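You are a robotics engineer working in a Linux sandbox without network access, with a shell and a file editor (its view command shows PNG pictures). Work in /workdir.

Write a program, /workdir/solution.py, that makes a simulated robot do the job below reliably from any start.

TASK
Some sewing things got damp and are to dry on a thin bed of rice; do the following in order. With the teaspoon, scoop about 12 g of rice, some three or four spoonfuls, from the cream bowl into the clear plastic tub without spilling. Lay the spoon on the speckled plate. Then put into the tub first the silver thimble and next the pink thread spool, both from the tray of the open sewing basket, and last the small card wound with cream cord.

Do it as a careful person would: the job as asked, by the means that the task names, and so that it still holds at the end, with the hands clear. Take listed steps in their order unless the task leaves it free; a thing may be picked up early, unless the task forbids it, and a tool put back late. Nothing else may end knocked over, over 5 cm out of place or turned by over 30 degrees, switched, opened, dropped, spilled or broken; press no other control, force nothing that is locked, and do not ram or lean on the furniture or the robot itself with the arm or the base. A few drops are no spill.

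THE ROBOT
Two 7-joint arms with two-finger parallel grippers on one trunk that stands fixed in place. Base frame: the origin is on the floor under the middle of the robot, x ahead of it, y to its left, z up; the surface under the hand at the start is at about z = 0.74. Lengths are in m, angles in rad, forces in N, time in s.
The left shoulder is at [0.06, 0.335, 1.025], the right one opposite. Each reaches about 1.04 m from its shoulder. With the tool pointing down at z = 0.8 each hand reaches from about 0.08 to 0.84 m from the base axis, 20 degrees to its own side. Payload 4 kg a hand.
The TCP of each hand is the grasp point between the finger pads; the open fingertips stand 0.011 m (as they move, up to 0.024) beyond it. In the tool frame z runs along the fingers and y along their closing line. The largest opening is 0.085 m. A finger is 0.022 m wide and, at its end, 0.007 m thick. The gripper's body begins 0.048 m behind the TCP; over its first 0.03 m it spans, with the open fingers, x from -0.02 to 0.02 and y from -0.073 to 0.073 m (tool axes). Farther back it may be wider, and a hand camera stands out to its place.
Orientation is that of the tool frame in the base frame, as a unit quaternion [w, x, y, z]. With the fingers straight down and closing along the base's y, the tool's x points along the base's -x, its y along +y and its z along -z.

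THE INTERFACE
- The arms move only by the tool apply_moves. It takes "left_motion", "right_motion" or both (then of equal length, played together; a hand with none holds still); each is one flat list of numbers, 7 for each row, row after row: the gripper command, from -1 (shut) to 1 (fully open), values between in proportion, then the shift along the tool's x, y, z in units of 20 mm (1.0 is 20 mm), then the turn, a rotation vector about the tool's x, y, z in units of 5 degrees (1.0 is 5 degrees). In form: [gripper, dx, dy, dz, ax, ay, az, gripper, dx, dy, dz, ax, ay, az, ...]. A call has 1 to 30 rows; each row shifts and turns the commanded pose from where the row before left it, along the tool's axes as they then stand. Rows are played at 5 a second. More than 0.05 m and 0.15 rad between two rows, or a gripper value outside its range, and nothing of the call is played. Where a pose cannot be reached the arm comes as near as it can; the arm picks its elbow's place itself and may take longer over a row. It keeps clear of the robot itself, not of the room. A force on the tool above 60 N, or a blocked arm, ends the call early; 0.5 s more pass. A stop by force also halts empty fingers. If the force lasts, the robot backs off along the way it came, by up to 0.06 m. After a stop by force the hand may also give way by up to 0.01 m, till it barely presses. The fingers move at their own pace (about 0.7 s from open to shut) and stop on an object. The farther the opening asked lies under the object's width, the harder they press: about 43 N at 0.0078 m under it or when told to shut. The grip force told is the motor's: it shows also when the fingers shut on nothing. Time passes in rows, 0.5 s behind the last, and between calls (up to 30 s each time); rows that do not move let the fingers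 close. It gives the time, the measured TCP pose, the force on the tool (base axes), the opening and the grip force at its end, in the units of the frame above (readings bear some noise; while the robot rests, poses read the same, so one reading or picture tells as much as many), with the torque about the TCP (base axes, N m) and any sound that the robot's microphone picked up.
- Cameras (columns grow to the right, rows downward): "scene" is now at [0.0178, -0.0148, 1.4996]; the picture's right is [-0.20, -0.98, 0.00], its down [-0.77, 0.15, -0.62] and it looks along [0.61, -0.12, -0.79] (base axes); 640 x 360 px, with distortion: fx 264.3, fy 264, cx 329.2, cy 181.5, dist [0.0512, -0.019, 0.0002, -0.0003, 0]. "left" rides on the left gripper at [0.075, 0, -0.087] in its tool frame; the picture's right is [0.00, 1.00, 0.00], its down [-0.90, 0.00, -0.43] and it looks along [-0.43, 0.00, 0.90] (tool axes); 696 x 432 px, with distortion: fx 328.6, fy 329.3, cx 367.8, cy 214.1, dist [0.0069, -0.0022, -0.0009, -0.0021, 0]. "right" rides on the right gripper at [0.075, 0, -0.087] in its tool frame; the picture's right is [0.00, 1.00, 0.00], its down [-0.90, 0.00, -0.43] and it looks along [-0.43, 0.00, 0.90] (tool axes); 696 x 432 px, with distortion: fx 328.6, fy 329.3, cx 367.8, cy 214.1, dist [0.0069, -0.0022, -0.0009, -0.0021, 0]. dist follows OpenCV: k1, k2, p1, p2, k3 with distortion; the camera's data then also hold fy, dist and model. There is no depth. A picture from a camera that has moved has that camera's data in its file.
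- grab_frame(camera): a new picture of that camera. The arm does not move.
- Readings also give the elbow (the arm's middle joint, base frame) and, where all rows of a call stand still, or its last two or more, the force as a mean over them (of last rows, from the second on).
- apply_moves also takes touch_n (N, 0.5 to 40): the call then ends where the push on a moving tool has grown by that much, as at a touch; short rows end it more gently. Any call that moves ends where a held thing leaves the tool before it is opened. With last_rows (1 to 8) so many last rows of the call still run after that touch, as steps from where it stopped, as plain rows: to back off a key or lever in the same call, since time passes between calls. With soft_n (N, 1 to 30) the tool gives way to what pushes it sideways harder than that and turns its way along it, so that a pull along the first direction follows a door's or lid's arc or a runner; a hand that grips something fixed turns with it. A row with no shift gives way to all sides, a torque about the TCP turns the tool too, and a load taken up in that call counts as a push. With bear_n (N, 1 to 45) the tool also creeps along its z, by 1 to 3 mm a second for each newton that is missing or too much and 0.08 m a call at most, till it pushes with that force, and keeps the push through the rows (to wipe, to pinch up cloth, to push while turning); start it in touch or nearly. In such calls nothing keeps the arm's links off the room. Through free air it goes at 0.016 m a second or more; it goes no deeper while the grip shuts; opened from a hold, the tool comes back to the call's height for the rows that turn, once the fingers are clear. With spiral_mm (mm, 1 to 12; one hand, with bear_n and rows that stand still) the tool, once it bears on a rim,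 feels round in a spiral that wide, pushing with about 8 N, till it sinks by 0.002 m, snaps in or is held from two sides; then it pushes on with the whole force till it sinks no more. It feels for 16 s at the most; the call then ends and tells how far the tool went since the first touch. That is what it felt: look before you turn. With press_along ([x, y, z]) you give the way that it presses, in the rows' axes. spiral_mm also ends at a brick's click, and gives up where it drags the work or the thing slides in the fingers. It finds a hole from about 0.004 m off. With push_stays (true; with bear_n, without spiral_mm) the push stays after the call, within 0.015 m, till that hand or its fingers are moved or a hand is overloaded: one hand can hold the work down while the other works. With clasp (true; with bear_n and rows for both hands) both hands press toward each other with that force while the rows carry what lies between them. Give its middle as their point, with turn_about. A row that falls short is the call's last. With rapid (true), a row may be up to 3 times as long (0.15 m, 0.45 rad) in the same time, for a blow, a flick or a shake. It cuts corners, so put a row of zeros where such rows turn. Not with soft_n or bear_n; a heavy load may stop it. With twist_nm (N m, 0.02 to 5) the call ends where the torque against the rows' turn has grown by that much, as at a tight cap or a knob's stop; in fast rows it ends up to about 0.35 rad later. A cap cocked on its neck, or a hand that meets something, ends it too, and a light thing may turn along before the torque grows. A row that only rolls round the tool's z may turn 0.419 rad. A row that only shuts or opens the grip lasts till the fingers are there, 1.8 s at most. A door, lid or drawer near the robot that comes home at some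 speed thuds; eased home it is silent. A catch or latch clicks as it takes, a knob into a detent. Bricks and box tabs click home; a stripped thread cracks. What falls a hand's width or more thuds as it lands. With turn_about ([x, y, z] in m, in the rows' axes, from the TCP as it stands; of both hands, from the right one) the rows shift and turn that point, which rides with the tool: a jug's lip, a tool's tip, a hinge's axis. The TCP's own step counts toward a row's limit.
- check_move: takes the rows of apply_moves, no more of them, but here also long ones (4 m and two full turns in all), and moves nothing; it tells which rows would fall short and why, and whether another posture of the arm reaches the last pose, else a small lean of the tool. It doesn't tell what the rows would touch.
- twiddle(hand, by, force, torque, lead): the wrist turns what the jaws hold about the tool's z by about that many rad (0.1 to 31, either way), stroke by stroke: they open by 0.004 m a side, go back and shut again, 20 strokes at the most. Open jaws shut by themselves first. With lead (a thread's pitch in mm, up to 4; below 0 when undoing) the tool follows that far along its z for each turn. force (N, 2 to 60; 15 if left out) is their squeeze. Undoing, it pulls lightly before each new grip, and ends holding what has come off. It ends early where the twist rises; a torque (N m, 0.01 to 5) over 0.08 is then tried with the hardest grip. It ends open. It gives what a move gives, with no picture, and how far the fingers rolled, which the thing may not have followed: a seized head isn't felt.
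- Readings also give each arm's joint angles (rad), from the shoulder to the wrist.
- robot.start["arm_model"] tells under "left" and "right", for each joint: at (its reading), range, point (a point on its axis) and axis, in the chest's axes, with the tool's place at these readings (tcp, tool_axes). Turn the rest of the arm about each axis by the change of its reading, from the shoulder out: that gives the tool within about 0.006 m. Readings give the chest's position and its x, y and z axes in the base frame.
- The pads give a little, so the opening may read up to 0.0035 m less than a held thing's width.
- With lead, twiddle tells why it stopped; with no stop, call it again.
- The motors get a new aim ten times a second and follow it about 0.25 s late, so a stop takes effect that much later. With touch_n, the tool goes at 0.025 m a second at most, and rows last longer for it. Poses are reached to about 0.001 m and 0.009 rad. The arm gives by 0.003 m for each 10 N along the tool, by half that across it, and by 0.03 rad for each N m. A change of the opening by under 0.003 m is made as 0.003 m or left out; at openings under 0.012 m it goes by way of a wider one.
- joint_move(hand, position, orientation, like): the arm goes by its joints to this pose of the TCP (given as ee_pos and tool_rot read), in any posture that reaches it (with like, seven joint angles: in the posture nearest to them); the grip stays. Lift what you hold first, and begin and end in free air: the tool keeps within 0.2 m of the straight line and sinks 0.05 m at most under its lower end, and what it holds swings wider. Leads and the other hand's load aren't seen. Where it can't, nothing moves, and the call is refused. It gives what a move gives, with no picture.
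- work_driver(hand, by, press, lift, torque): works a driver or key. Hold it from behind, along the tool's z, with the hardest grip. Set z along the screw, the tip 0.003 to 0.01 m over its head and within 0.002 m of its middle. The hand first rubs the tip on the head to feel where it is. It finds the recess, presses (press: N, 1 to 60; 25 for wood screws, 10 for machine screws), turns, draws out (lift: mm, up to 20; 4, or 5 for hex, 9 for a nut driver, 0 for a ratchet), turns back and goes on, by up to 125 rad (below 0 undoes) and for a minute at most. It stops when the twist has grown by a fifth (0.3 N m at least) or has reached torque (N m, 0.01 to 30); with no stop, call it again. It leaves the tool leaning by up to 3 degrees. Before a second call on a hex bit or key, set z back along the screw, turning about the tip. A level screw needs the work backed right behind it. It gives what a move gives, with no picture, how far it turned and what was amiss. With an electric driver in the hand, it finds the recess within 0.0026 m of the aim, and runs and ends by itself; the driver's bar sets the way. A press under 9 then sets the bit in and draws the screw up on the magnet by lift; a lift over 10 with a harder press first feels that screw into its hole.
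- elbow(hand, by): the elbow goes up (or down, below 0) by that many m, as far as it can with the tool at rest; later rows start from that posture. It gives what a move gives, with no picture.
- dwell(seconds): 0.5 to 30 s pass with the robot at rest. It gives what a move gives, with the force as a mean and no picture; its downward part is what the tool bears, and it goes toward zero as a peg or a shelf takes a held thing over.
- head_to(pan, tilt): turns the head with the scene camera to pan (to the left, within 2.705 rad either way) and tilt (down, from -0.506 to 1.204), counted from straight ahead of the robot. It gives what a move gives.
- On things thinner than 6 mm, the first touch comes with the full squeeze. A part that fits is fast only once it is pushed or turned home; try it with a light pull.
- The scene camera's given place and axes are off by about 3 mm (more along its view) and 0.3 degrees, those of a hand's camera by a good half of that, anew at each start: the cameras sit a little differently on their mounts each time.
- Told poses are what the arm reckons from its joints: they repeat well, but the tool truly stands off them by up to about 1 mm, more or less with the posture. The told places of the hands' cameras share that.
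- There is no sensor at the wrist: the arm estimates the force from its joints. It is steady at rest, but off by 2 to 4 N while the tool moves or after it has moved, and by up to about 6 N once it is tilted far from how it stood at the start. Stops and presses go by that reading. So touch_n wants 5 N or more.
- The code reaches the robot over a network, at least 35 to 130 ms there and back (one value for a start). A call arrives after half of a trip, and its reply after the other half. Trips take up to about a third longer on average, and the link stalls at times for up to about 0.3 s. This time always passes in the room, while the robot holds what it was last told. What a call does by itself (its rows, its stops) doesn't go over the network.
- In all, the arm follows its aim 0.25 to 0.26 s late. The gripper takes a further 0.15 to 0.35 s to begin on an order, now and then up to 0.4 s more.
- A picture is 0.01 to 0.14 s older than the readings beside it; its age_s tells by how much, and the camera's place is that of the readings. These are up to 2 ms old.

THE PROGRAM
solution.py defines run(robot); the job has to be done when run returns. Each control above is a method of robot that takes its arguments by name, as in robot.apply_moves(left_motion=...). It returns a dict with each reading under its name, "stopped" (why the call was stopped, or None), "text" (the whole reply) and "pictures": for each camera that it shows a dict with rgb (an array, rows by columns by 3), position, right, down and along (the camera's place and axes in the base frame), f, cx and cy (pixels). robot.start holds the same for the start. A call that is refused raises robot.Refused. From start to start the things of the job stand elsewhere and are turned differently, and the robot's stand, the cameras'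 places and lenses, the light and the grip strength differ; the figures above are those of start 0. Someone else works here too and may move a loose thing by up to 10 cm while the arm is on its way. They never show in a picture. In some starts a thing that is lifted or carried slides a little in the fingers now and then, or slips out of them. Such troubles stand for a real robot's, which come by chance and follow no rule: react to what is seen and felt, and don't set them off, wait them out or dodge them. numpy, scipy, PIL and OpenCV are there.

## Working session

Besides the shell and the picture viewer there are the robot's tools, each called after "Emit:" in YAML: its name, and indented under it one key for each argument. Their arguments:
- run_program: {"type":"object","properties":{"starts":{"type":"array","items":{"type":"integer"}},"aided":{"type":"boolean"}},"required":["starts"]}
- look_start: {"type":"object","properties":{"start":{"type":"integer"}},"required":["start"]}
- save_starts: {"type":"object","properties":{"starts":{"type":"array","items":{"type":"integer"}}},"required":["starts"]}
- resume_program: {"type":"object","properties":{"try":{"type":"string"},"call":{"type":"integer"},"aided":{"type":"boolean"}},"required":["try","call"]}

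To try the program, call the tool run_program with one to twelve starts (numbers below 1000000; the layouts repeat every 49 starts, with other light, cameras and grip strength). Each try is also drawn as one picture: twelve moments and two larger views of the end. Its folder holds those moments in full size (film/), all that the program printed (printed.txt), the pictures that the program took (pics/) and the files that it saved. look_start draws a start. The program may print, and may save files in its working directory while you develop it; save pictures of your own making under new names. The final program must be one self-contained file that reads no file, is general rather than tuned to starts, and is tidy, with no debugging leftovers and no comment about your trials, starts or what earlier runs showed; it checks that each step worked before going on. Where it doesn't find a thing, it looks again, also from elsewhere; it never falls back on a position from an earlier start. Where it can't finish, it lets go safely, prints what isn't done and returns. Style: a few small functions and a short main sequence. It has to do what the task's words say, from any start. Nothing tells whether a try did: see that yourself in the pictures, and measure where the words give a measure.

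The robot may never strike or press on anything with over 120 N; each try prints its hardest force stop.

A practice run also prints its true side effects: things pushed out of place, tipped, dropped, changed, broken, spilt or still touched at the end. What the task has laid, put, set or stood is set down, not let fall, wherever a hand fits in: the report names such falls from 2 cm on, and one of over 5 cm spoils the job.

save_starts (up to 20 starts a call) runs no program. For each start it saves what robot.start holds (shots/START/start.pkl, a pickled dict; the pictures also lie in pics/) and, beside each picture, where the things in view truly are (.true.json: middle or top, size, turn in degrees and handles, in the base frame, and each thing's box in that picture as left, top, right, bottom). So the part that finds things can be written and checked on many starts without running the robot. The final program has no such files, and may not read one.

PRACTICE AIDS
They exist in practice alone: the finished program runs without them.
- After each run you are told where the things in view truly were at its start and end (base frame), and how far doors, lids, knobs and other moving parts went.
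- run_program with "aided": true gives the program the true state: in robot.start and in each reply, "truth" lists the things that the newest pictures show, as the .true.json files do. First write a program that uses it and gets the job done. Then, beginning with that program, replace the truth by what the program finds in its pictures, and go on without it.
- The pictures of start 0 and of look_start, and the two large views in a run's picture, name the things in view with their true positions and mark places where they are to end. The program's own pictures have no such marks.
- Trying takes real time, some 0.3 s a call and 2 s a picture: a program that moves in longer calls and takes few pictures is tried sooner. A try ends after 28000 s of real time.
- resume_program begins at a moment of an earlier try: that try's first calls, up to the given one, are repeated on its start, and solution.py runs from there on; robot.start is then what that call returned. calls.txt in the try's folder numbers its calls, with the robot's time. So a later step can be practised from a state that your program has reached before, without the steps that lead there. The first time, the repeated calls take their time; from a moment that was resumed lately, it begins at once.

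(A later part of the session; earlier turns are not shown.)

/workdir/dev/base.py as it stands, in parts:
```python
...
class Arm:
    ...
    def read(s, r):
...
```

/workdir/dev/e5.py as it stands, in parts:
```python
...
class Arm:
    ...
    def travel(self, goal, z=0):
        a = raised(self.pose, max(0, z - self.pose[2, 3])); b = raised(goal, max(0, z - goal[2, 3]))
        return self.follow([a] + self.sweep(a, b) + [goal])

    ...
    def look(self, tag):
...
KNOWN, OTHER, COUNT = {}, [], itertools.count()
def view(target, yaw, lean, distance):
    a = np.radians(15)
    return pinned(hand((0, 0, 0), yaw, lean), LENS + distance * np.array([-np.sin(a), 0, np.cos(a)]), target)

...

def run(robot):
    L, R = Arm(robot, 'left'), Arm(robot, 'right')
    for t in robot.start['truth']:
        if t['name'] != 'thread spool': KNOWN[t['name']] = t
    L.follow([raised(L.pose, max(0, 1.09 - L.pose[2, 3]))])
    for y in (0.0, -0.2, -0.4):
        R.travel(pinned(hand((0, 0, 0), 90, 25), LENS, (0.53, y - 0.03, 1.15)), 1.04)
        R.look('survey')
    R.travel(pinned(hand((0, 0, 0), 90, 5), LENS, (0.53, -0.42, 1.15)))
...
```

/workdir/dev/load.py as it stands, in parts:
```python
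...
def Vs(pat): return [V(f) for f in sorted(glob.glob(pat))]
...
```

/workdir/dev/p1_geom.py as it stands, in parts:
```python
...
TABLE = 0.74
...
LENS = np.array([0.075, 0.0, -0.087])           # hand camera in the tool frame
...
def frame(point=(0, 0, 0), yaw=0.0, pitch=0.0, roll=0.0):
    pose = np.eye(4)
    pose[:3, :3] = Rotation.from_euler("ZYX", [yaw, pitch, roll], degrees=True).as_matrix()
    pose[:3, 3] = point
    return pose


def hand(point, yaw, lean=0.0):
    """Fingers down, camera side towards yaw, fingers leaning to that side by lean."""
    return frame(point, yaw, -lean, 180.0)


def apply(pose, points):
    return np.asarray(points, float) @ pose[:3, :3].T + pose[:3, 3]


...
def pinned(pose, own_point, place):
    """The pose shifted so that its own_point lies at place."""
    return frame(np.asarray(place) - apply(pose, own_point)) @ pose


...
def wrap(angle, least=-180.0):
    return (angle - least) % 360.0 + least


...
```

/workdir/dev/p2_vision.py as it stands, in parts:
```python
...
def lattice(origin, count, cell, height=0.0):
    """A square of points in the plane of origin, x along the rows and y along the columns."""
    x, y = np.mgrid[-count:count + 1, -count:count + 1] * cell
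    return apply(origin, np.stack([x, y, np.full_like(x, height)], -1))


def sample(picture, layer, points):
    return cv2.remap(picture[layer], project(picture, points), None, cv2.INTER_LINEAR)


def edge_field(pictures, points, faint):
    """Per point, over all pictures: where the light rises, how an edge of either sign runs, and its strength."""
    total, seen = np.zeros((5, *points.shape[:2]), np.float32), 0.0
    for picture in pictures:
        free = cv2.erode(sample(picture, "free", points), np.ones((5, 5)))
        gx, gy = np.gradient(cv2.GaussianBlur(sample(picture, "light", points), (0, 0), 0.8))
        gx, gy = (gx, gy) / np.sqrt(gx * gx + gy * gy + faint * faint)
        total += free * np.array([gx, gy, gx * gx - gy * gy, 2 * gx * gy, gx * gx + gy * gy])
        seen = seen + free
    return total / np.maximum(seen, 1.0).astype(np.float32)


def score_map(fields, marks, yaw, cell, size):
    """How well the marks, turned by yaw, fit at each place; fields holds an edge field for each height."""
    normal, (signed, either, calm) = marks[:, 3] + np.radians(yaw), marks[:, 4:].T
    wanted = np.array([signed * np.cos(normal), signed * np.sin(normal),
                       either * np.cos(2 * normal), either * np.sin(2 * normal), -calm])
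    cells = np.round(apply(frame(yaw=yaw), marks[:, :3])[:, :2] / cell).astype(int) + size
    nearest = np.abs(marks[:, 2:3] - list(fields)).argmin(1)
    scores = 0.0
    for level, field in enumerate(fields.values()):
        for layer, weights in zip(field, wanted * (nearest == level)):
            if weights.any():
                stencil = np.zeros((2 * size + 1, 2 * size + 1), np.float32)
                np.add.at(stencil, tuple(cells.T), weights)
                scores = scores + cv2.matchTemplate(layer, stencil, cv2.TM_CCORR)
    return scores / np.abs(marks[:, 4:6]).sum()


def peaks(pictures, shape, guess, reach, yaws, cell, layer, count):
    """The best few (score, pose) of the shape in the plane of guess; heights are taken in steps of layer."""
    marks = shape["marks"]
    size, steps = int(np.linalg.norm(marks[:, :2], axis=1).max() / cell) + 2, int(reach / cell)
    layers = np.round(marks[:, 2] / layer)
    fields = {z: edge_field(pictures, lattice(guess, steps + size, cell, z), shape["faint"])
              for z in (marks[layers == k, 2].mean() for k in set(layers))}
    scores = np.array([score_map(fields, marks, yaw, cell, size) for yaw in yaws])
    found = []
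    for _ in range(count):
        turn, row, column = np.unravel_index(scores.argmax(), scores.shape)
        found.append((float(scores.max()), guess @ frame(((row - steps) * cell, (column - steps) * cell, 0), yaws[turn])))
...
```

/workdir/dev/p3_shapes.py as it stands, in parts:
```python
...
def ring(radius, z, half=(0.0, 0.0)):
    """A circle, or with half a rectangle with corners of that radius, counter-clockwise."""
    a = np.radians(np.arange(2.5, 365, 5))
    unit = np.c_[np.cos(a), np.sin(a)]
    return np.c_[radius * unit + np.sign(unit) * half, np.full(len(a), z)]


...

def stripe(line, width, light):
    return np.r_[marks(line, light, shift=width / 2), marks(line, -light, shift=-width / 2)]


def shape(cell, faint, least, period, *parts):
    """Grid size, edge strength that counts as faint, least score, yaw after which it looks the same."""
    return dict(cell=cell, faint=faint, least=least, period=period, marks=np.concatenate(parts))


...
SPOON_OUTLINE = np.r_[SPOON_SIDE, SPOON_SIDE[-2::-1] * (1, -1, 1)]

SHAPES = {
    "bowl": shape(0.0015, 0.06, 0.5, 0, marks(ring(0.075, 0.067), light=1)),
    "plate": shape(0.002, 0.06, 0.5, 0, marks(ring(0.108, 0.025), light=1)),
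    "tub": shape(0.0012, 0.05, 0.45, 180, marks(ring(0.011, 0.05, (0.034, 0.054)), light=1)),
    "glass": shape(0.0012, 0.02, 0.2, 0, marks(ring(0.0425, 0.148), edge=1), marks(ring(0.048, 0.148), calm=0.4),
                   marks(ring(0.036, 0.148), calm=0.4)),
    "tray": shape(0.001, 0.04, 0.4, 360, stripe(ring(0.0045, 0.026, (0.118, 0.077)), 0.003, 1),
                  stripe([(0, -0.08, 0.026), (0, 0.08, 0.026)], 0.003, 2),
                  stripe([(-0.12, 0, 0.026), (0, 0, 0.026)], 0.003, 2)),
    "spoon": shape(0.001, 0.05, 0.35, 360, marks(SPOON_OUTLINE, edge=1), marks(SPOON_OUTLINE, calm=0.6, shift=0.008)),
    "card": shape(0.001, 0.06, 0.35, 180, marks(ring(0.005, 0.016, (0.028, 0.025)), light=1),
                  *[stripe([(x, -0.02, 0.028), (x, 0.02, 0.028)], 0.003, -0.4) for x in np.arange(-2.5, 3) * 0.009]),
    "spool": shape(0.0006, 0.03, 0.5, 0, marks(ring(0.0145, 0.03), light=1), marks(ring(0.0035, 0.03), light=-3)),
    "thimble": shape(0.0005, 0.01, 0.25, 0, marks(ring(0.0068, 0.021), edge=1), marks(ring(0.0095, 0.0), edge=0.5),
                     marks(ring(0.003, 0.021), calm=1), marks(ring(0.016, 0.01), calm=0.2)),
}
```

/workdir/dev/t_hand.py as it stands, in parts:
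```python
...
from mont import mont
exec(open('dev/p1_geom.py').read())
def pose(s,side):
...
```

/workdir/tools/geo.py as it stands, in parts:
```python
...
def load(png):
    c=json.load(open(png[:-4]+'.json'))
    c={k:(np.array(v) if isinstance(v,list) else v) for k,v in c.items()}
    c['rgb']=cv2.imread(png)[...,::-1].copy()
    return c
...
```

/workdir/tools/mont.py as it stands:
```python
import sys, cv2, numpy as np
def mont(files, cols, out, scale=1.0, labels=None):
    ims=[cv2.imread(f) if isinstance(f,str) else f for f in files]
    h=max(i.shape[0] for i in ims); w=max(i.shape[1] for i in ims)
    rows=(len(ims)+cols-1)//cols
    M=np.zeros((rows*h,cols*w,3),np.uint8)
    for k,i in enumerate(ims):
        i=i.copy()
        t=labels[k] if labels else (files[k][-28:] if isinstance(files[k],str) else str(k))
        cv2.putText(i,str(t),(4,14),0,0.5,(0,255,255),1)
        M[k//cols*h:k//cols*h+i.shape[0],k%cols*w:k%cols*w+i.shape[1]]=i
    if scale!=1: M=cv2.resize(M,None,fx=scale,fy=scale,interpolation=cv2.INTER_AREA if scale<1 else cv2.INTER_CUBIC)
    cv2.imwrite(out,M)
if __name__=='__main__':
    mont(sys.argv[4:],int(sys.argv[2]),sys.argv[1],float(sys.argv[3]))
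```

```bash
cd /workdir && python3 - <<'EOF'
s=open('dev/p2_vision.py').read()
s=s[:s.index('def edge_field')]
s+='''def edge_field(pictures, points, faint):
    """Layers over all pictures: rise of light (2), edge of either sign (2), edge strength, seen at all."""
    total = np.zeros((6, *points.shape[:2]), np.float32)
    for picture in pictures:
        free = cv2.erode(sample(picture, "free", points), np.ones((5, 5)))
        gx, gy = np.gradient(cv2.GaussianBlur(sample(picture, "light", points), (0, 0), 0.8))
        gx, gy = (gx, gy) / np.sqrt(gx * gx + gy * gy + faint * faint)
        total += free * np.array([gx, gy, gx * gx - gy * gy, 2 * gx * gy, gx * gx + gy * gy, free])
    return total / np.maximum(total[5], 1)


def turned_marks(marks, yaw, cell):
    """The cells that the marks fall on at that yaw, and what they ask of the edge field's layers."""
    normal, (light, edge, calm) = marks[:, 3] + np.radians(yaw), marks[:, 4:].T
    wanted = [light * np.cos(normal), light * np.sin(normal), edge * np.cos(2 * normal), edge * np.sin(2 * normal), -calm]
    return np.round(apply(frame(yaw=yaw), marks[:, :3])[:, :2] / cell).astype(int), np.array(wanted)


def score_maps(pictures, shape, guess, steps, yaws, cell, layer):
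    """For each yaw, the fit at each cell within steps of guess; heights are taken in steps of layer."""
    size = int(np.linalg.norm(shape["marks"][:, :2], axis=1).max() / cell) + 2
    levels = np.round(shape["marks"][:, 2] / layer)
    scores = np.zeros((len(yaws), 2 * steps + 1, 2 * steps + 1), np.float32)
    for marks in (shape["marks"][levels == level] for level in set(levels)):
        field = edge_field(pictures, lattice(guess, steps + size, cell, marks[:, 2].mean()), shape["faint"])
        for score, yaw in zip(scores, yaws):
            cells, wanted = turned_marks(marks, yaw, cell)
            for k in np.flatnonzero(wanted.any(1)):
                stencil = np.zeros((2 * size + 1, 2 * size + 1), np.float32)
                np.add.at(stencil, tuple(cells.T + size), wanted[k])
                score += cv2.matchTemplate(field[k], stencil, cv2.TM_CCORR)
    return scores


def peaks(pictures, shape, guess, reach, yaws, cell, layer, count):
    """The poses in the plane of guess at which the shape fits best."""
    steps = int(reach / cell)
    scores = score_maps(pictures, shape, guess, steps, yaws, cell, layer)
    for _ in range(count):
        turn, row, column = np.unravel_index(scores.argmax(), scores.shape)
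        yield guess @ frame(((row - steps) * cell, (column - steps) * cell, 0), yaws[turn])
        scores[np.abs(wrap(yaws - yaws[turn])) < 50, max(row - 7, 0):row + 8, max(column - 7, 0):column + 8] = -np.inf


def quality(pictures, shape, pose):
    """How well the worse half of the shape's outline is borne out; 0 if too little of it is in view."""
    marks, cell = shape["marks"], shape["cell"]
    cells, wanted = turned_marks(marks, 0, cell)
    size, levels = np.abs(cells).max() + 3, np.round(marks[:, 2] / 0.003) * 0.003
    values = np.zeros((6, len(marks)))
    for z in set(levels):
        field = edge_field(pictures, lattice(pose, size, cell, z), shape["faint"])
        values[:, levels == z] = field[(slice(None), *(cells[levels == z].T + size))]
    weights = np.abs(marks[:, 4:6]).sum(1)
    fits, outline = (values[:5] * wanted).sum(0), (weights > 0) & (values[5] > 0.5)
    if outline.sum() < 0.55 * (weights > 0).sum():
        return 0.0
    parts = np.sort([part.mean() for part in np.array_split(fits[outline] / weights[outline], 12)])
    return float(parts[:6].mean() + fits[weights == 0].sum() / weights.sum())


def refine(pictures, shape, guess, reach=0.005):
    """(quality, pose) of the shape close to guess."""
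    yaws = np.linspace(-6, 6, 9) if shape["period"] else np.zeros(1)
    pose = next(peaks(pictures, shape, guess, reach, yaws, shape["cell"], 0.006, 1))
    return quality(pictures, shape, pose), pose


def search(pictures, shape, guess, reach, count=10):
    """Likely (quality, pose) of the shape within reach of guess, the best first."""
    rough = peaks(pictures, shape, guess, reach, np.arange(0, shape["period"] or 1, 6.0), 2 * shape["cell"], 0.04, count)
    return sorted((refine(pictures, shape, pose) for pose in rough), key=lambda found: -found[0])
'''
open('dev/p2_vision.py','w').write(s)
s=open('dev/p3_shapes.py').read()
s=s[:s.index('SHAPES = {')]
s=s.replace('''def stripe(line, width, light):
    return np.r_[marks(line, light, shift=width / 2), marks(line, -light, shift=-width / 2)]
''','''def stripe(line, width, light=0.0, edge=0.0):
    return np.r_[marks(line, light, edge, shift=width / 2), marks(line, -light, edge, shift=-width / 2)]
''')
s+='''SHAPES = {
    "bowl": shape(0.0015, 0.06, 0.5, 0, marks(ring(0.075, 0.067), light=1)),
    "plate": shape(0.002, 0.06, 0.5, 0, marks(ring(0.108, 0.025), light=1)),
    "tub": shape(0.0012, 0.05, 0.45, 180, marks(ring(0.011, 0.05, (0.034, 0.054)), light=1)),
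    "glass": shape(0.0012, 0.02, 0.2, 0, marks(ring(0.0432, 0.148), light=0.5, edge=0.5), marks(ring(0.028, 0.008), edge=0.7)),
    "tray": shape(0.001, 0.04, 0.4, 360, marks(ring(0.002, 0.026, (0.131, 0.088)), light=0.5),
                  stripe(ring(0.005, 0.026, (0.117, 0.0755)), 0.0033, edge=0.5),
                  stripe([(0, -0.08, 0.026), (0, 0.08, 0.026)], 0.0037, edge=1),
                  stripe([(-0.12, 0, 0.026), (0, 0, 0.026)], 0.0037, edge=1)),
    "spoon": shape(0.001, 0.05, 0.35, 360, marks(SPOON_OUTLINE[:9], edge=0.6), marks(SPOON_OUTLINE[8:-8], edge=1.3),
                   marks(SPOON_OUTLINE[-9:], edge=0.6), marks(SPOON_OUTLINE, calm=0.5, shift=0.008)),
    "card": shape(0.001, 0.06, 0.35, 180, marks(ring(0.005, 0.016, (0.0245, 0.025)), light=1),
                  *[stripe([(x, -0.02, 0.028), (x, 0.02, 0.028)], 0.0035, -0.4) for x in np.arange(-2.5, 3) * 0.0086]),
    "spool": shape(0.0006, 0.03, 0.5, 0, marks(ring(0.0145, 0.03), light=1), marks(ring(0.0035, 0.03), light=-3)),
    "thimble": shape(0.0005, 0.01, 0.25, 0, marks(ring(0.0062, 0.021), edge=1), marks(ring(0.0094, 0.0), edge=0.5),
                     marks(ring(0.0025, 0.021), calm=0.5)),
}
'''
open('dev/p3_shapes.py','w').write(s)
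EOF
export OMP_NUM_THREADS=1 OPENBLAS_NUM_THREADS=1; (python3 dev/t2.py bowl,plate,tub,glass,tray,spoon,card,spool,thimble 0 2 > /tmp/a.txt &  python3 dev/t2.py bowl,plate,tub,glass,tray,spoon,card,spool,thimble 1 2 > /tmp/b.txt; wait); cat /tmp/a.txt /tmp/b.txt | sed -E 's/ \([^)]*\) [0-9]+s//g'; head -1 /tmp/a.txt
```

```text
_start10 bowl 0.97/0.08 | plate 0.86/0.13 | tub 0.86/0.44 | glass 0.27/0.15 | tray 0.59/0.47 | spoon 0.48/0.22 | card 0.56/0.32 | spool 0.97/0.98 | thimble 0.28/0.10
_start12 bowl 0.92/0.14 | plate 0.92/0.08 | tub 0.75/0.39 | glass 0.34/0.17 | tray 0.62/0.48 | spoon 0.61/0.43 | card 0.78/0.34 | spool 0.98/0.98 | thimble 0.38/0.14
_start14 bowl 0.98/0.14 | plate 0.94/0.11 | tub 0.56/0.35 | glass 0.32/0.04 | tray 0.50/0.39 | spoon 0.48/0.27 | card 0.58/0.08 | spool 0.96/0.97 | thimble 0.28/0.09
_start32 bowl 0.98/0.20 | plate 0.95/0.11 | tub 0.51/0.21 | glass 0.27/0.06 | tray 0.56/0.42 | spoon 0.52/0.27 | card 0.49/0.01 | spool 0.96/0.96 | thimble 0.16/0.10
0_start6 bowl 0.96/0.15 | plate 0.96/0.14 | tub 0.64/0.34 | glass 0.22/0.03 | tray 0.50/0.44 | spoon 0.38/0.18 | card 0.40/0.25 | spool 0.85/0.92 | thimble 0.30/0.10
0_start8 bowl 0.96/0.14 | plate 0.88/0.07 | tub 0.61/0.14 | glass 0.24/0.08 | tray 0.60/0.47 | spoon 0.53/0.28 | card 0.48/0.02 | spool 0.97/0.98 | thimble 0.26/0.12
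_start11 bowl 0.98/0.17 | plate 0.90/0.09 | tub 0.55/0.32 | glass 0.37/0.10 | tray 0.52/0.39 | spoon 0.51/0.33 | card 0.50/0.01 | spool 0.96/0.97 | thimble 0.25/0.10
_start13 bowl 0.98/0.21 | plate 0.96/0.08 | tub 0.56/0.23 | glass 0.27/0.11 | tray 0.55/0.41 | spoon 0.46/0.26 | card 0.65/0.37 | spool 0.96/0.97 | thimble 0.32/0.09
0_start3 bowl 0.98/0.11 | plate 0.89/0.08 | tub 0.50/0.45 | glass 0.34/0.11 | tray 0.69/0.55 | spoon 0.53/0.28 | card 0.52/0.22 | spool 0.95/0.97 | thimble 0.20/0.07
0_start5 bowl 0.97/0.10 | plate 0.93/0.09 | tub 0.79/0.25 | glass 0.27/0.15 | tray 0.60/0.47 | spoon 0.47/0.41 | card 0.56/0.08 | spool 0.97/0.97 | thimble 0.27/0.07
0_start7 bowl 0.98/0.19 | plate 0.82/0.10 | tub 0.38/0.21 | glass 0.31/0.05 | tray 0.57/0.43 | spoon 0.46/0.28 | card 0.40/0.01 | spool 0.96/0.97 | thimble 0.30/0.12
0_start9 bowl 0.99/0.10 | plate 0.94/0.03 | tub 0.70/0.41 | glass 0.37/0.15 | tray 0.57/0.41 | spoon 0.40/0.33 | card 0.77/0.38 | spool 0.97/0.97 | thimble 0.28/0.06
_start10 bowl 0.97/0.08 (+0 +2 +0) 0s | plate 0.86/0.13 (+3 -0 +0) 0s | tub 0.86/0.44 (-1 +0 +0) 1s | glass 0.27/0.15 (+1 -2 +0) 1s | tray 0.59/0.47 (+0 +0 +0) 4s | spoon 0.48/0.22 (+1 +0 +0) 4s | card 0.56/0.32 (+2 -0 +2) 1s | spool 0.97/0.98 (+0 +0 +0) 0s | thimble 0.28/0.10 (+1 +1 +0) 0s
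```

```bash
cd /workdir && cat > dev/t5.py <<'EOF'
exec(open('dev/load.py').read())
from scipy import ndimage
def mark_bare(pictures):
    colours = [np.log(cv2.blur(p["rgb"].astype(np.float32), (3, 3)) + 8) for p in pictures]
    mix = np.float32([[1/3, 1/3, 1/3], [1, -1, 0], [0, 1, -1]]).T
    for picture, colour in zip(pictures, colours):
        tone = colour @ mix
        yield tone
ims=[]
for run in ('010_start6','010_start8','010_start32'):
    vs=Vs(f'runs/{run}/v0[0-8]*.pkl')
    tones=list(mark_bare(vs))
    pts=lattice(frame((.5,-.1,TABLE)),25,.01)
    for p,t in zip(vs,tones):
        p['tone']=t
    for cam in (vs[:4],vs[4:]):
        s=np.concatenate([sample(p,'tone',pts)[sample(p,'free',pts)>.99] for p in cam])
        med=np.median(s,0);print(run,med,np.percentile(s,[10,25,75,90],axis=0).T-med[:,None])
        for p in cam:
            d=p['tone']-med
            bare=(d[...,0]<.55)&(np.abs(d[...,1])<.09)&(np.abs(d[...,2])<.09)&(p['free']>0)
            bare=cv2.morphologyEx(bare.astype(np.uint8),cv2.MORPH_OPEN,np.ones((5,5)))
            lab,n=ndimage.label(bare);sz=np.bincount(lab.ravel());sz[0]=0
            p['bare']=(sz[lab]>8000).astype(np.float32)
    for p in (vs[0],vs[2],vs[4],vs[5]):
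        ims.append(cv2.resize((p['rgb'][...,::-1]*(1+p['bare'][...,None]*[0,1,0])).clip(0,255).astype(np.uint8),None,fx=.6,fy=.6))
    H=np.zeros((141,141));B=None
    for z in np.arange(0.004,.28,.02):
        pts=lattice(frame((.55,0,TABLE)),70,.01,z)
        free=sum(sample(p,'bare',pts) for p in vs)>.9
        if B is None: B=free;col=~free
        col=col&~free
        H[col]=z+.02
    im=cv2.applyColorMap((H/.3*255).astype(np.uint8),cv2.COLORMAP_JET)[::-1,::-1][20:-25]
    ims.append(cv2.resize(im,None,fx=2.9,fy=2.7,interpolation=cv2.INTER_NEAREST))
mont(ims,5,'view/a.png',.92)
EOF
python3 dev/t5.py
```

```text
010_start6 [4.224  0.216  0.2679] [[-0.2957 -0.1203  0.1824  0.6679]
 [-0.0893 -0.0185  0.0154  0.0321]
 [-0.0716 -0.0173  0.0226  0.0608]]
010_start6 [4.132  0.2457 0.2914] [[-0.3075 -0.1579  0.2583  0.9961]
 [-0.1143 -0.0357  0.0272  0.0573]
 [-0.0714 -0.0286  0.0348  0.0748]]
010_start8 [4.3612 0.1717 0.198 ] [[-0.3554 -0.1163  0.118   0.5103]
 [-0.0637 -0.0129  0.015   0.0422]
 [-0.0257 -0.0134  0.0251  0.087 ]]
010_start8 [4.2089 0.2346 0.2296] [[-0.377  -0.1917  0.2392  0.9702]
 [-0.1096 -0.0263  0.0293  0.0895]
 [-0.0561 -0.0249  0.0406  0.1353]]
010_start32 [4.1404 0.2359 0.2955] [[-0.3477 -0.1305  0.11    0.5162]
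 [-0.062  -0.0168  0.0166  0.0358]
 [-0.0392 -0.0197  0.0253  0.0622]]
010_start32 [4.1172 0.2287 0.2892] [[-0.3212 -0.1477  0.1566  0.954 ]
 [-0.1016 -0.023   0.0226  0.0517]
 [-0.0521 -0.0232  0.0312  0.0735]]
```

View /workdir/view/a.png

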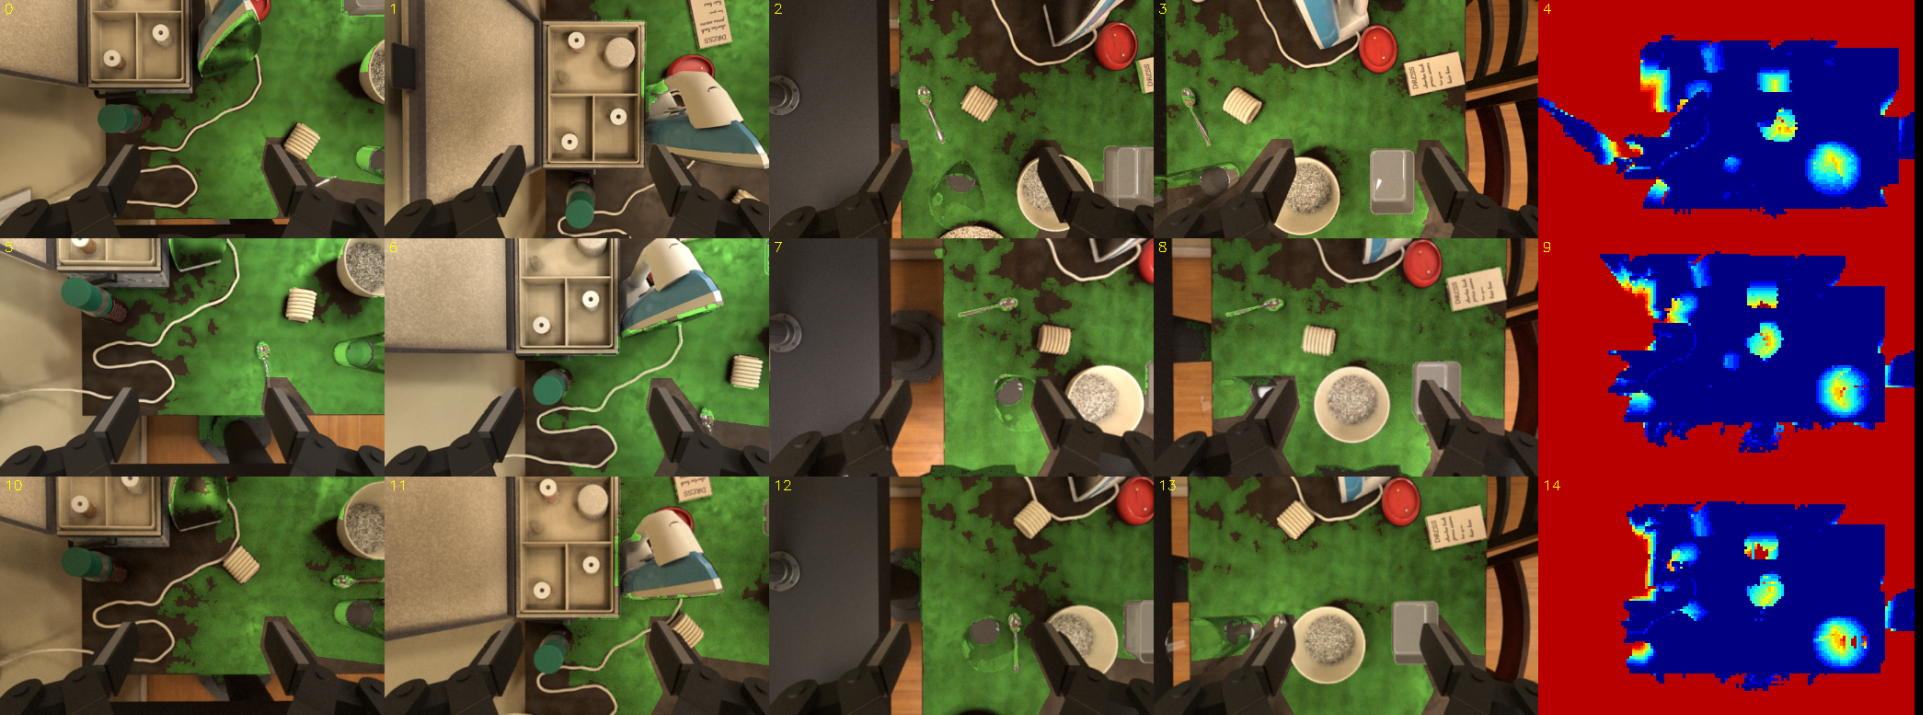

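```bash
cd /workdir && python3 - <<'EOF'
src=open('dev/e5.py').read()
head=src[:src.index('def run(robot):')]
body='''
import builtins
def print(*a): builtins.print(*a, file=open('log.txt', 'a'))
def run(robot):
    L, R = Arm(robot, 'left'), Arm(robot, 'right')
    for t in robot.start['truth']:
        if t['name'] != 'thread spool': KNOWN[t['name']] = t
    def over(x, y, yaw): return pinned(hand((0, 0, 0), yaw, 25), LENS, (x, y, 1.2))
    for arm, yaw, spots in ((L, 360, ((0.42, 0.26), (0.56, 0.26), (0.7, 0.28))), (R, 90, ((0.38, -0.02), (0.6, -0.02), (0.6, -0.26), (0.38, -0.22), (0.42, -0.5)))):
        for x, y in spots:
            for side in (-0.02, 0.02):
                arm.travel(over(x, y, yaw) @ frame((0, side, 0)), 1.045)
                arm.look('survey')
        if arm is L: L.travel(hand((0.62, 0.35, 1.1), 360, 15))
'''
open('solution.py','w').write(open('dev/p1_geom.py').read()+head+body)
EOF
```

```text
(no output)
```

Emit:
run_program:
  starts: [6,8,15,16]
  aided: true

```text
start 6: the program ran to its end; ended at 37 s after 33 calls; force stops 0; side effects: none; picture: runs/011_start6/film.png
truly, at the start (base frame, m): teaspoon middle [0.287, -0.047, 0.747], turned 109.0 degrees; cereal bowl middle [0.54, -0.2, 0.774], turned 90.0 degrees; notions tub middle [0.72, -0.18, 0.765], turned 90.0 degrees; plate middle [0.376, -0.399, 0.753], turned -90.0 degrees; thimble middle [0.675, 0.375, 0.82], turned 90.0 degrees; thread spool middle [0.735, 0.35, 0.825], turned 90.0 degrees; card of piping cord middle [0.394, -0.022, 0.755], turned -34.0 degrees; drinking glass middle [0.355, -0.178, 0.814], turned 90.0 degrees; steam iron middle [0.61, 0.168, 0.863], turned -81.0 degrees; starch can cap middle [0.448, 0.342, 0.864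], turned 100.0 degrees; thread spool middle [0.6, 0.275, 0.825], turned 90.0 degrees; starch can middle [0.448, 0.342, 0.803], turned 100.0 degrees; thread spool middle [0.555, 0.362, 0.825], turned 90.0 degrees; steam iron cord middle [0.378, 0.272, 0.749]; notions tray middle [0.64, 0.319, 0.821], turned 90.0 degrees; sewing pin middle [0.689, 0.102, 0.763], turned -86.0 degrees
truly, at the end (base frame, m): teaspoon middle [0.287, -0.047, 0.747], turned 109.0 degrees; cereal bowl middle [0.54, -0.2, 0.774], turned 90.0 degrees; notions tub middle [0.72, -0.18, 0.765], turned 90.0 degrees; plate middle [0.376, -0.399, 0.753], turned -90.0 degrees; thimble middle [0.675, 0.375, 0.82], turned 90.0 degrees; thread spool middle [0.735, 0.35, 0.825], turned 90.0 degrees; card of piping cord middle [0.394, -0.022, 0.755], turned -34.0 degrees; sewing basket lid middle [0.64, 0.46, 0.914], turned to 108.0 degrees (shut 0.0, open 108.0); thread spool middle [0.555, 0.362, 0.825], turned 90.0 degrees; thread spool middle [0.6, 0.275, 0.825], turned 90.0 degrees; starch can cap middle [0.448, 0.342, 0.864], turned 100.0 degrees; notions tray middle [0.64, 0.319, 0.821], turned 90.0 degrees; elastic roll middle [0.715, 0.272, 0.824], turned 90.0 degrees; steam iron heat dial middle [0.613, 0.169, 0.828], turned to 0.0 degrees (shut 0.0, open 270.0); steam iron middle [0.61, 0.168, 0.863], turned -81.0 degrees; sewing basket middle [0.64, 0.319, 0.784], turned 90.0 degrees
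truly, parts that move: sewing basket lid turns from 0 (shut) to 108 (open) degrees: 108 at the start, 108 to 108 on the way, 108 at the end; steam iron heat dial turns from 0 (shut) to 270 (open) degrees: 0 at the start, 0 to 0 on the way, 0 at the end

start 8: the program ran to its end; ended at 38 s after 33 calls; force stops 0; side effects: none; picture: runs/011_start8/film.png
truly, at the start (base frame, m): teaspoon middle [0.415, 0.053, 0.747], turned 11.0 degrees; cereal bowl middle [0.64, -0.15, 0.774], turned 90.0 degrees; notions tub middle [0.82, -0.13, 0.765], turned 90.0 degrees; plate middle [0.441, -0.44, 0.753], turned 28.0 degrees; thimble middle [0.775, 0.425, 0.82], turned 90.0 degrees; thread spool middle [0.835, 0.4, 0.825], turned 90.0 degrees; card of piping cord middle [0.563, -0.02, 0.755], turned -9.0 degrees; drinking glass middle [0.455, -0.128, 0.814], turned 90.0 degrees; starch can cap middle [0.548, 0.392, 0.864], turned 100.0 degrees; steam iron middle [0.71, 0.219, 0.863], turned -81.0 degrees; starch can middle [0.548, 0.392, 0.803], turned 100.0 degrees; steam iron cord middle [0.478, 0.322, 0.749]; thread spool middle [0.7, 0.325, 0.825], turned 90.0 degrees; thread spool middle [0.655, 0.412, 0.825], turned 90.0 degrees; notions tray middle [0.74, 0.369, 0.821], turned 90.0 degrees; steam iron plug middle [0.38, 0.557, 0.875], turned 0.0 degrees
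truly, at the end (base frame, m): teaspoon middle [0.415, 0.053, 0.747], turned 11.0 degrees; cereal bowl middle [0.64, -0.15, 0.774], turned 90.0 degrees; notions tub middle [0.82, -0.13, 0.765], turned 90.0 degrees; plate middle [0.441, -0.44, 0.753], turned 28.0 degrees; thimble middle [0.775, 0.425, 0.82], turned 90.0 degrees; thread spool middle [0.835, 0.4, 0.825], turned 90.0 degrees; card of piping cord middle [0.563, -0.02, 0.755], turned -9.0 degrees; starch can cap middle [0.548, 0.392, 0.864], turned 100.0 degrees; sewing basket lid middle [0.74, 0.511, 0.914], turned to 108.0 degrees (shut 0.0, open 108.0); thread spool middle [0.655, 0.412, 0.825], turned 90.0 degrees; thread spool middle [0.7, 0.325, 0.825], turned 90.0 degrees; steam iron middle [0.71, 0.219, 0.863], turned -81.0 degrees; notions tray middle [0.74, 0.369, 0.821], turned 90.0 degrees; starch can middle [0.548, 0.392, 0.803], turned 100.0 degrees; elastic roll middle [0.815, 0.322, 0.824], turned 90.0 degrees; sewing basket middle [0.74, 0.369, 0.784], turned 90.0 degrees
truly, parts that move: sewing basket lid turns from 0 (shut) to 108 (open) degrees: 108 at the start, 108 to 108 on the way, 108 at the end; steam iron heat dial turns from 0 (shut) to 270 (open) degrees: 0 at the start, 0 to 0 on the way, 0 at the end

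start 15: the program ran to its end; ended at 37 s after 33 calls; force stops 0; side effects: none; picture: runs/011_start15/film.png
truly, at the start (base frame, m): teaspoon middle [0.3, -0.023, 0.747], turned -165.0 degrees; cereal bowl middle [0.54, -0.15, 0.774], turned 90.0 degrees; notions tub middle [0.72, -0.13, 0.765], turned 90.0 degrees; plate middle [0.301, -0.427, 0.753], turned 101.0 degrees; thimble middle [0.675, 0.425, 0.82], turned 90.0 degrees; thread spool middle [0.735, 0.4, 0.825], turned 90.0 degrees; card of piping cord middle [0.425, 0.084, 0.755], turned 62.0 degrees; steam iron middle [0.61, 0.218, 0.863], turned -81.0 degrees; thread spool middle [0.6, 0.325, 0.825], turned 90.0 degrees; starch can cap middle [0.448, 0.392, 0.864], turned 100.0 degrees; drinking glass middle [0.355, -0.128, 0.814], turned 90.0 degrees; sewing pin middle [0.689, 0.152, 0.763], turned -86.0 degrees; notions tray middle [0.64, 0.369, 0.821], turned 90.0 degrees; thread spool middle [0.555, 0.412, 0.825], turned 90.0 degrees; sewing pin middle [0.703, 0.152, 0.763], turned 98.0 degrees; elastic roll middle [0.715, 0.322, 0.824], turned 90.0 degrees
truly, at the end (base frame, m): teaspoon middle [0.3, -0.023, 0.747], turned -165.0 degrees; cereal bowl middle [0.54, -0.15, 0.774], turned 90.0 degrees; notions tub middle [0.72, -0.13, 0.765], turned 90.0 degrees; plate middle [0.301, -0.427, 0.753], turned 101.0 degrees; thimble middle [0.675, 0.425, 0.82], turned 90.0 degrees; thread spool middle [0.735, 0.4, 0.825], turned 90.0 degrees; card of piping cord middle [0.425, 0.084, 0.755], turned 62.0 degrees; sewing basket lid middle [0.64, 0.51, 0.914], turned to 108.0 degrees (shut 0.0, open 108.0); thread spool middle [0.6, 0.325, 0.825], turned 90.0 degrees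; notions tray middle [0.64, 0.369, 0.821], turned 90.0 degrees; thread spool middle [0.555, 0.412, 0.825], turned 90.0 degrees; starch can cap middle [0.448, 0.392, 0.864], turned 100.0 degrees; elastic roll middle [0.715, 0.322, 0.824], turned 90.0 degrees; steam iron middle [0.61, 0.218, 0.863], turned -81.0 degrees; sewing basket middle [0.64, 0.369, 0.784], turned 90.0 degrees; basket handle middle [0.64, 0.459, 0.772], turned to 116.0 degrees (shut -116.0, open 116.0)
truly, parts that move: sewing basket lid turns from 0 (shut) to 108 (open) degrees: 108 at the start, 108 to 108 on the way, 108 at the end; steam iron heat dial turns from 0 (shut) to 270 (open) degrees: 0 at the start, 0 to 0 on the way, 0 at the end; basket handle turns from -116 (shut) to 116 (open) degrees: 116 at the start, 116 to 116 on the way, 116 at the end

start 16: the program ran to its end; ended at 37 s after 33 calls; force stops 0; side effects: none; picture: runs/011_start16/film.png
truly, at the start (base frame, m): teaspoon middle [0.382, -0.063, 0.747], turned -40.0 degrees; cereal bowl middle [0.59, -0.2, 0.774], turned 90.0 degrees; notions tub middle [0.77, -0.18, 0.765], turned 90.0 degrees; plate middle [0.391, -0.482, 0.753], turned 40.0 degrees; thimble middle [0.725, 0.375, 0.82], turned 90.0 degrees; thread spool middle [0.785, 0.35, 0.825], turned 90.0 degrees; card of piping cord middle [0.43, 0.076, 0.755], turned 113.0 degrees; drinking glass middle [0.405, -0.178, 0.814], turned 90.0 degrees; starch can cap middle [0.498, 0.342, 0.864], turned 100.0 degrees; steam iron middle [0.66, 0.169, 0.863], turned -81.0 degrees; starch can middle [0.498, 0.342, 0.803], turned 100.0 degrees; thread spool middle [0.65, 0.275, 0.825], turned 90.0 degrees; steam iron cord middle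 [0.428, 0.272, 0.749]; thread spool middle [0.605, 0.362, 0.825], turned 90.0 degrees; steam iron plug middle [0.33, 0.507, 0.875], turned 0.0 degrees; notions tray middle [0.69, 0.319, 0.821], turned 90.0 degrees
truly, at the end (base frame, m): teaspoon middle [0.382, -0.063, 0.747], turned -40.0 degrees; cereal bowl middle [0.59, -0.2, 0.774], turned 90.0 degrees; notions tub middle [0.77, -0.18, 0.765], turned 90.0 degrees; plate middle [0.391, -0.482, 0.753], turned 40.0 degrees; thimble middle [0.725, 0.375, 0.82], turned 90.0 degrees; thread spool middle [0.785, 0.35, 0.825], turned 90.0 degrees; card of piping cord middle [0.43, 0.076, 0.755], turned 113.0 degrees; sewing basket lid middle [0.69, 0.461, 0.914], turned to 108.0 degrees (shut 0.0, open 108.0); starch can cap middle [0.498, 0.342, 0.864], turned 100.0 degrees; thread spool middle [0.605, 0.362, 0.825], turned 90.0 degrees; thread spool middle [0.65, 0.275, 0.825], turned 90.0 degrees; notions tray middle [0.69, 0.319, 0.821], turned 90.0 degrees; elastic roll middle [0.765, 0.272, 0.824], turned 90.0 degrees; steam iron middle [0.66, 0.169, 0.863], turned -81.0 degrees; starch can middle [0.498, 0.342, 0.803], turned 100.0 degrees; steam iron heat dial middle [0.663, 0.169, 0.828], turned to 0.0 degrees (shut 0.0, open 270.0)
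truly, parts that move: sewing basket lid turns from 0 (shut) to 108 (open) degrees: 108 at the start, 108 to 108 on the way, 108 at the end; steam iron heat dial turns from 0 (shut) to 270 (open) degrees: 0 at the start, 0 to 0 on the way, 0 at the end
```

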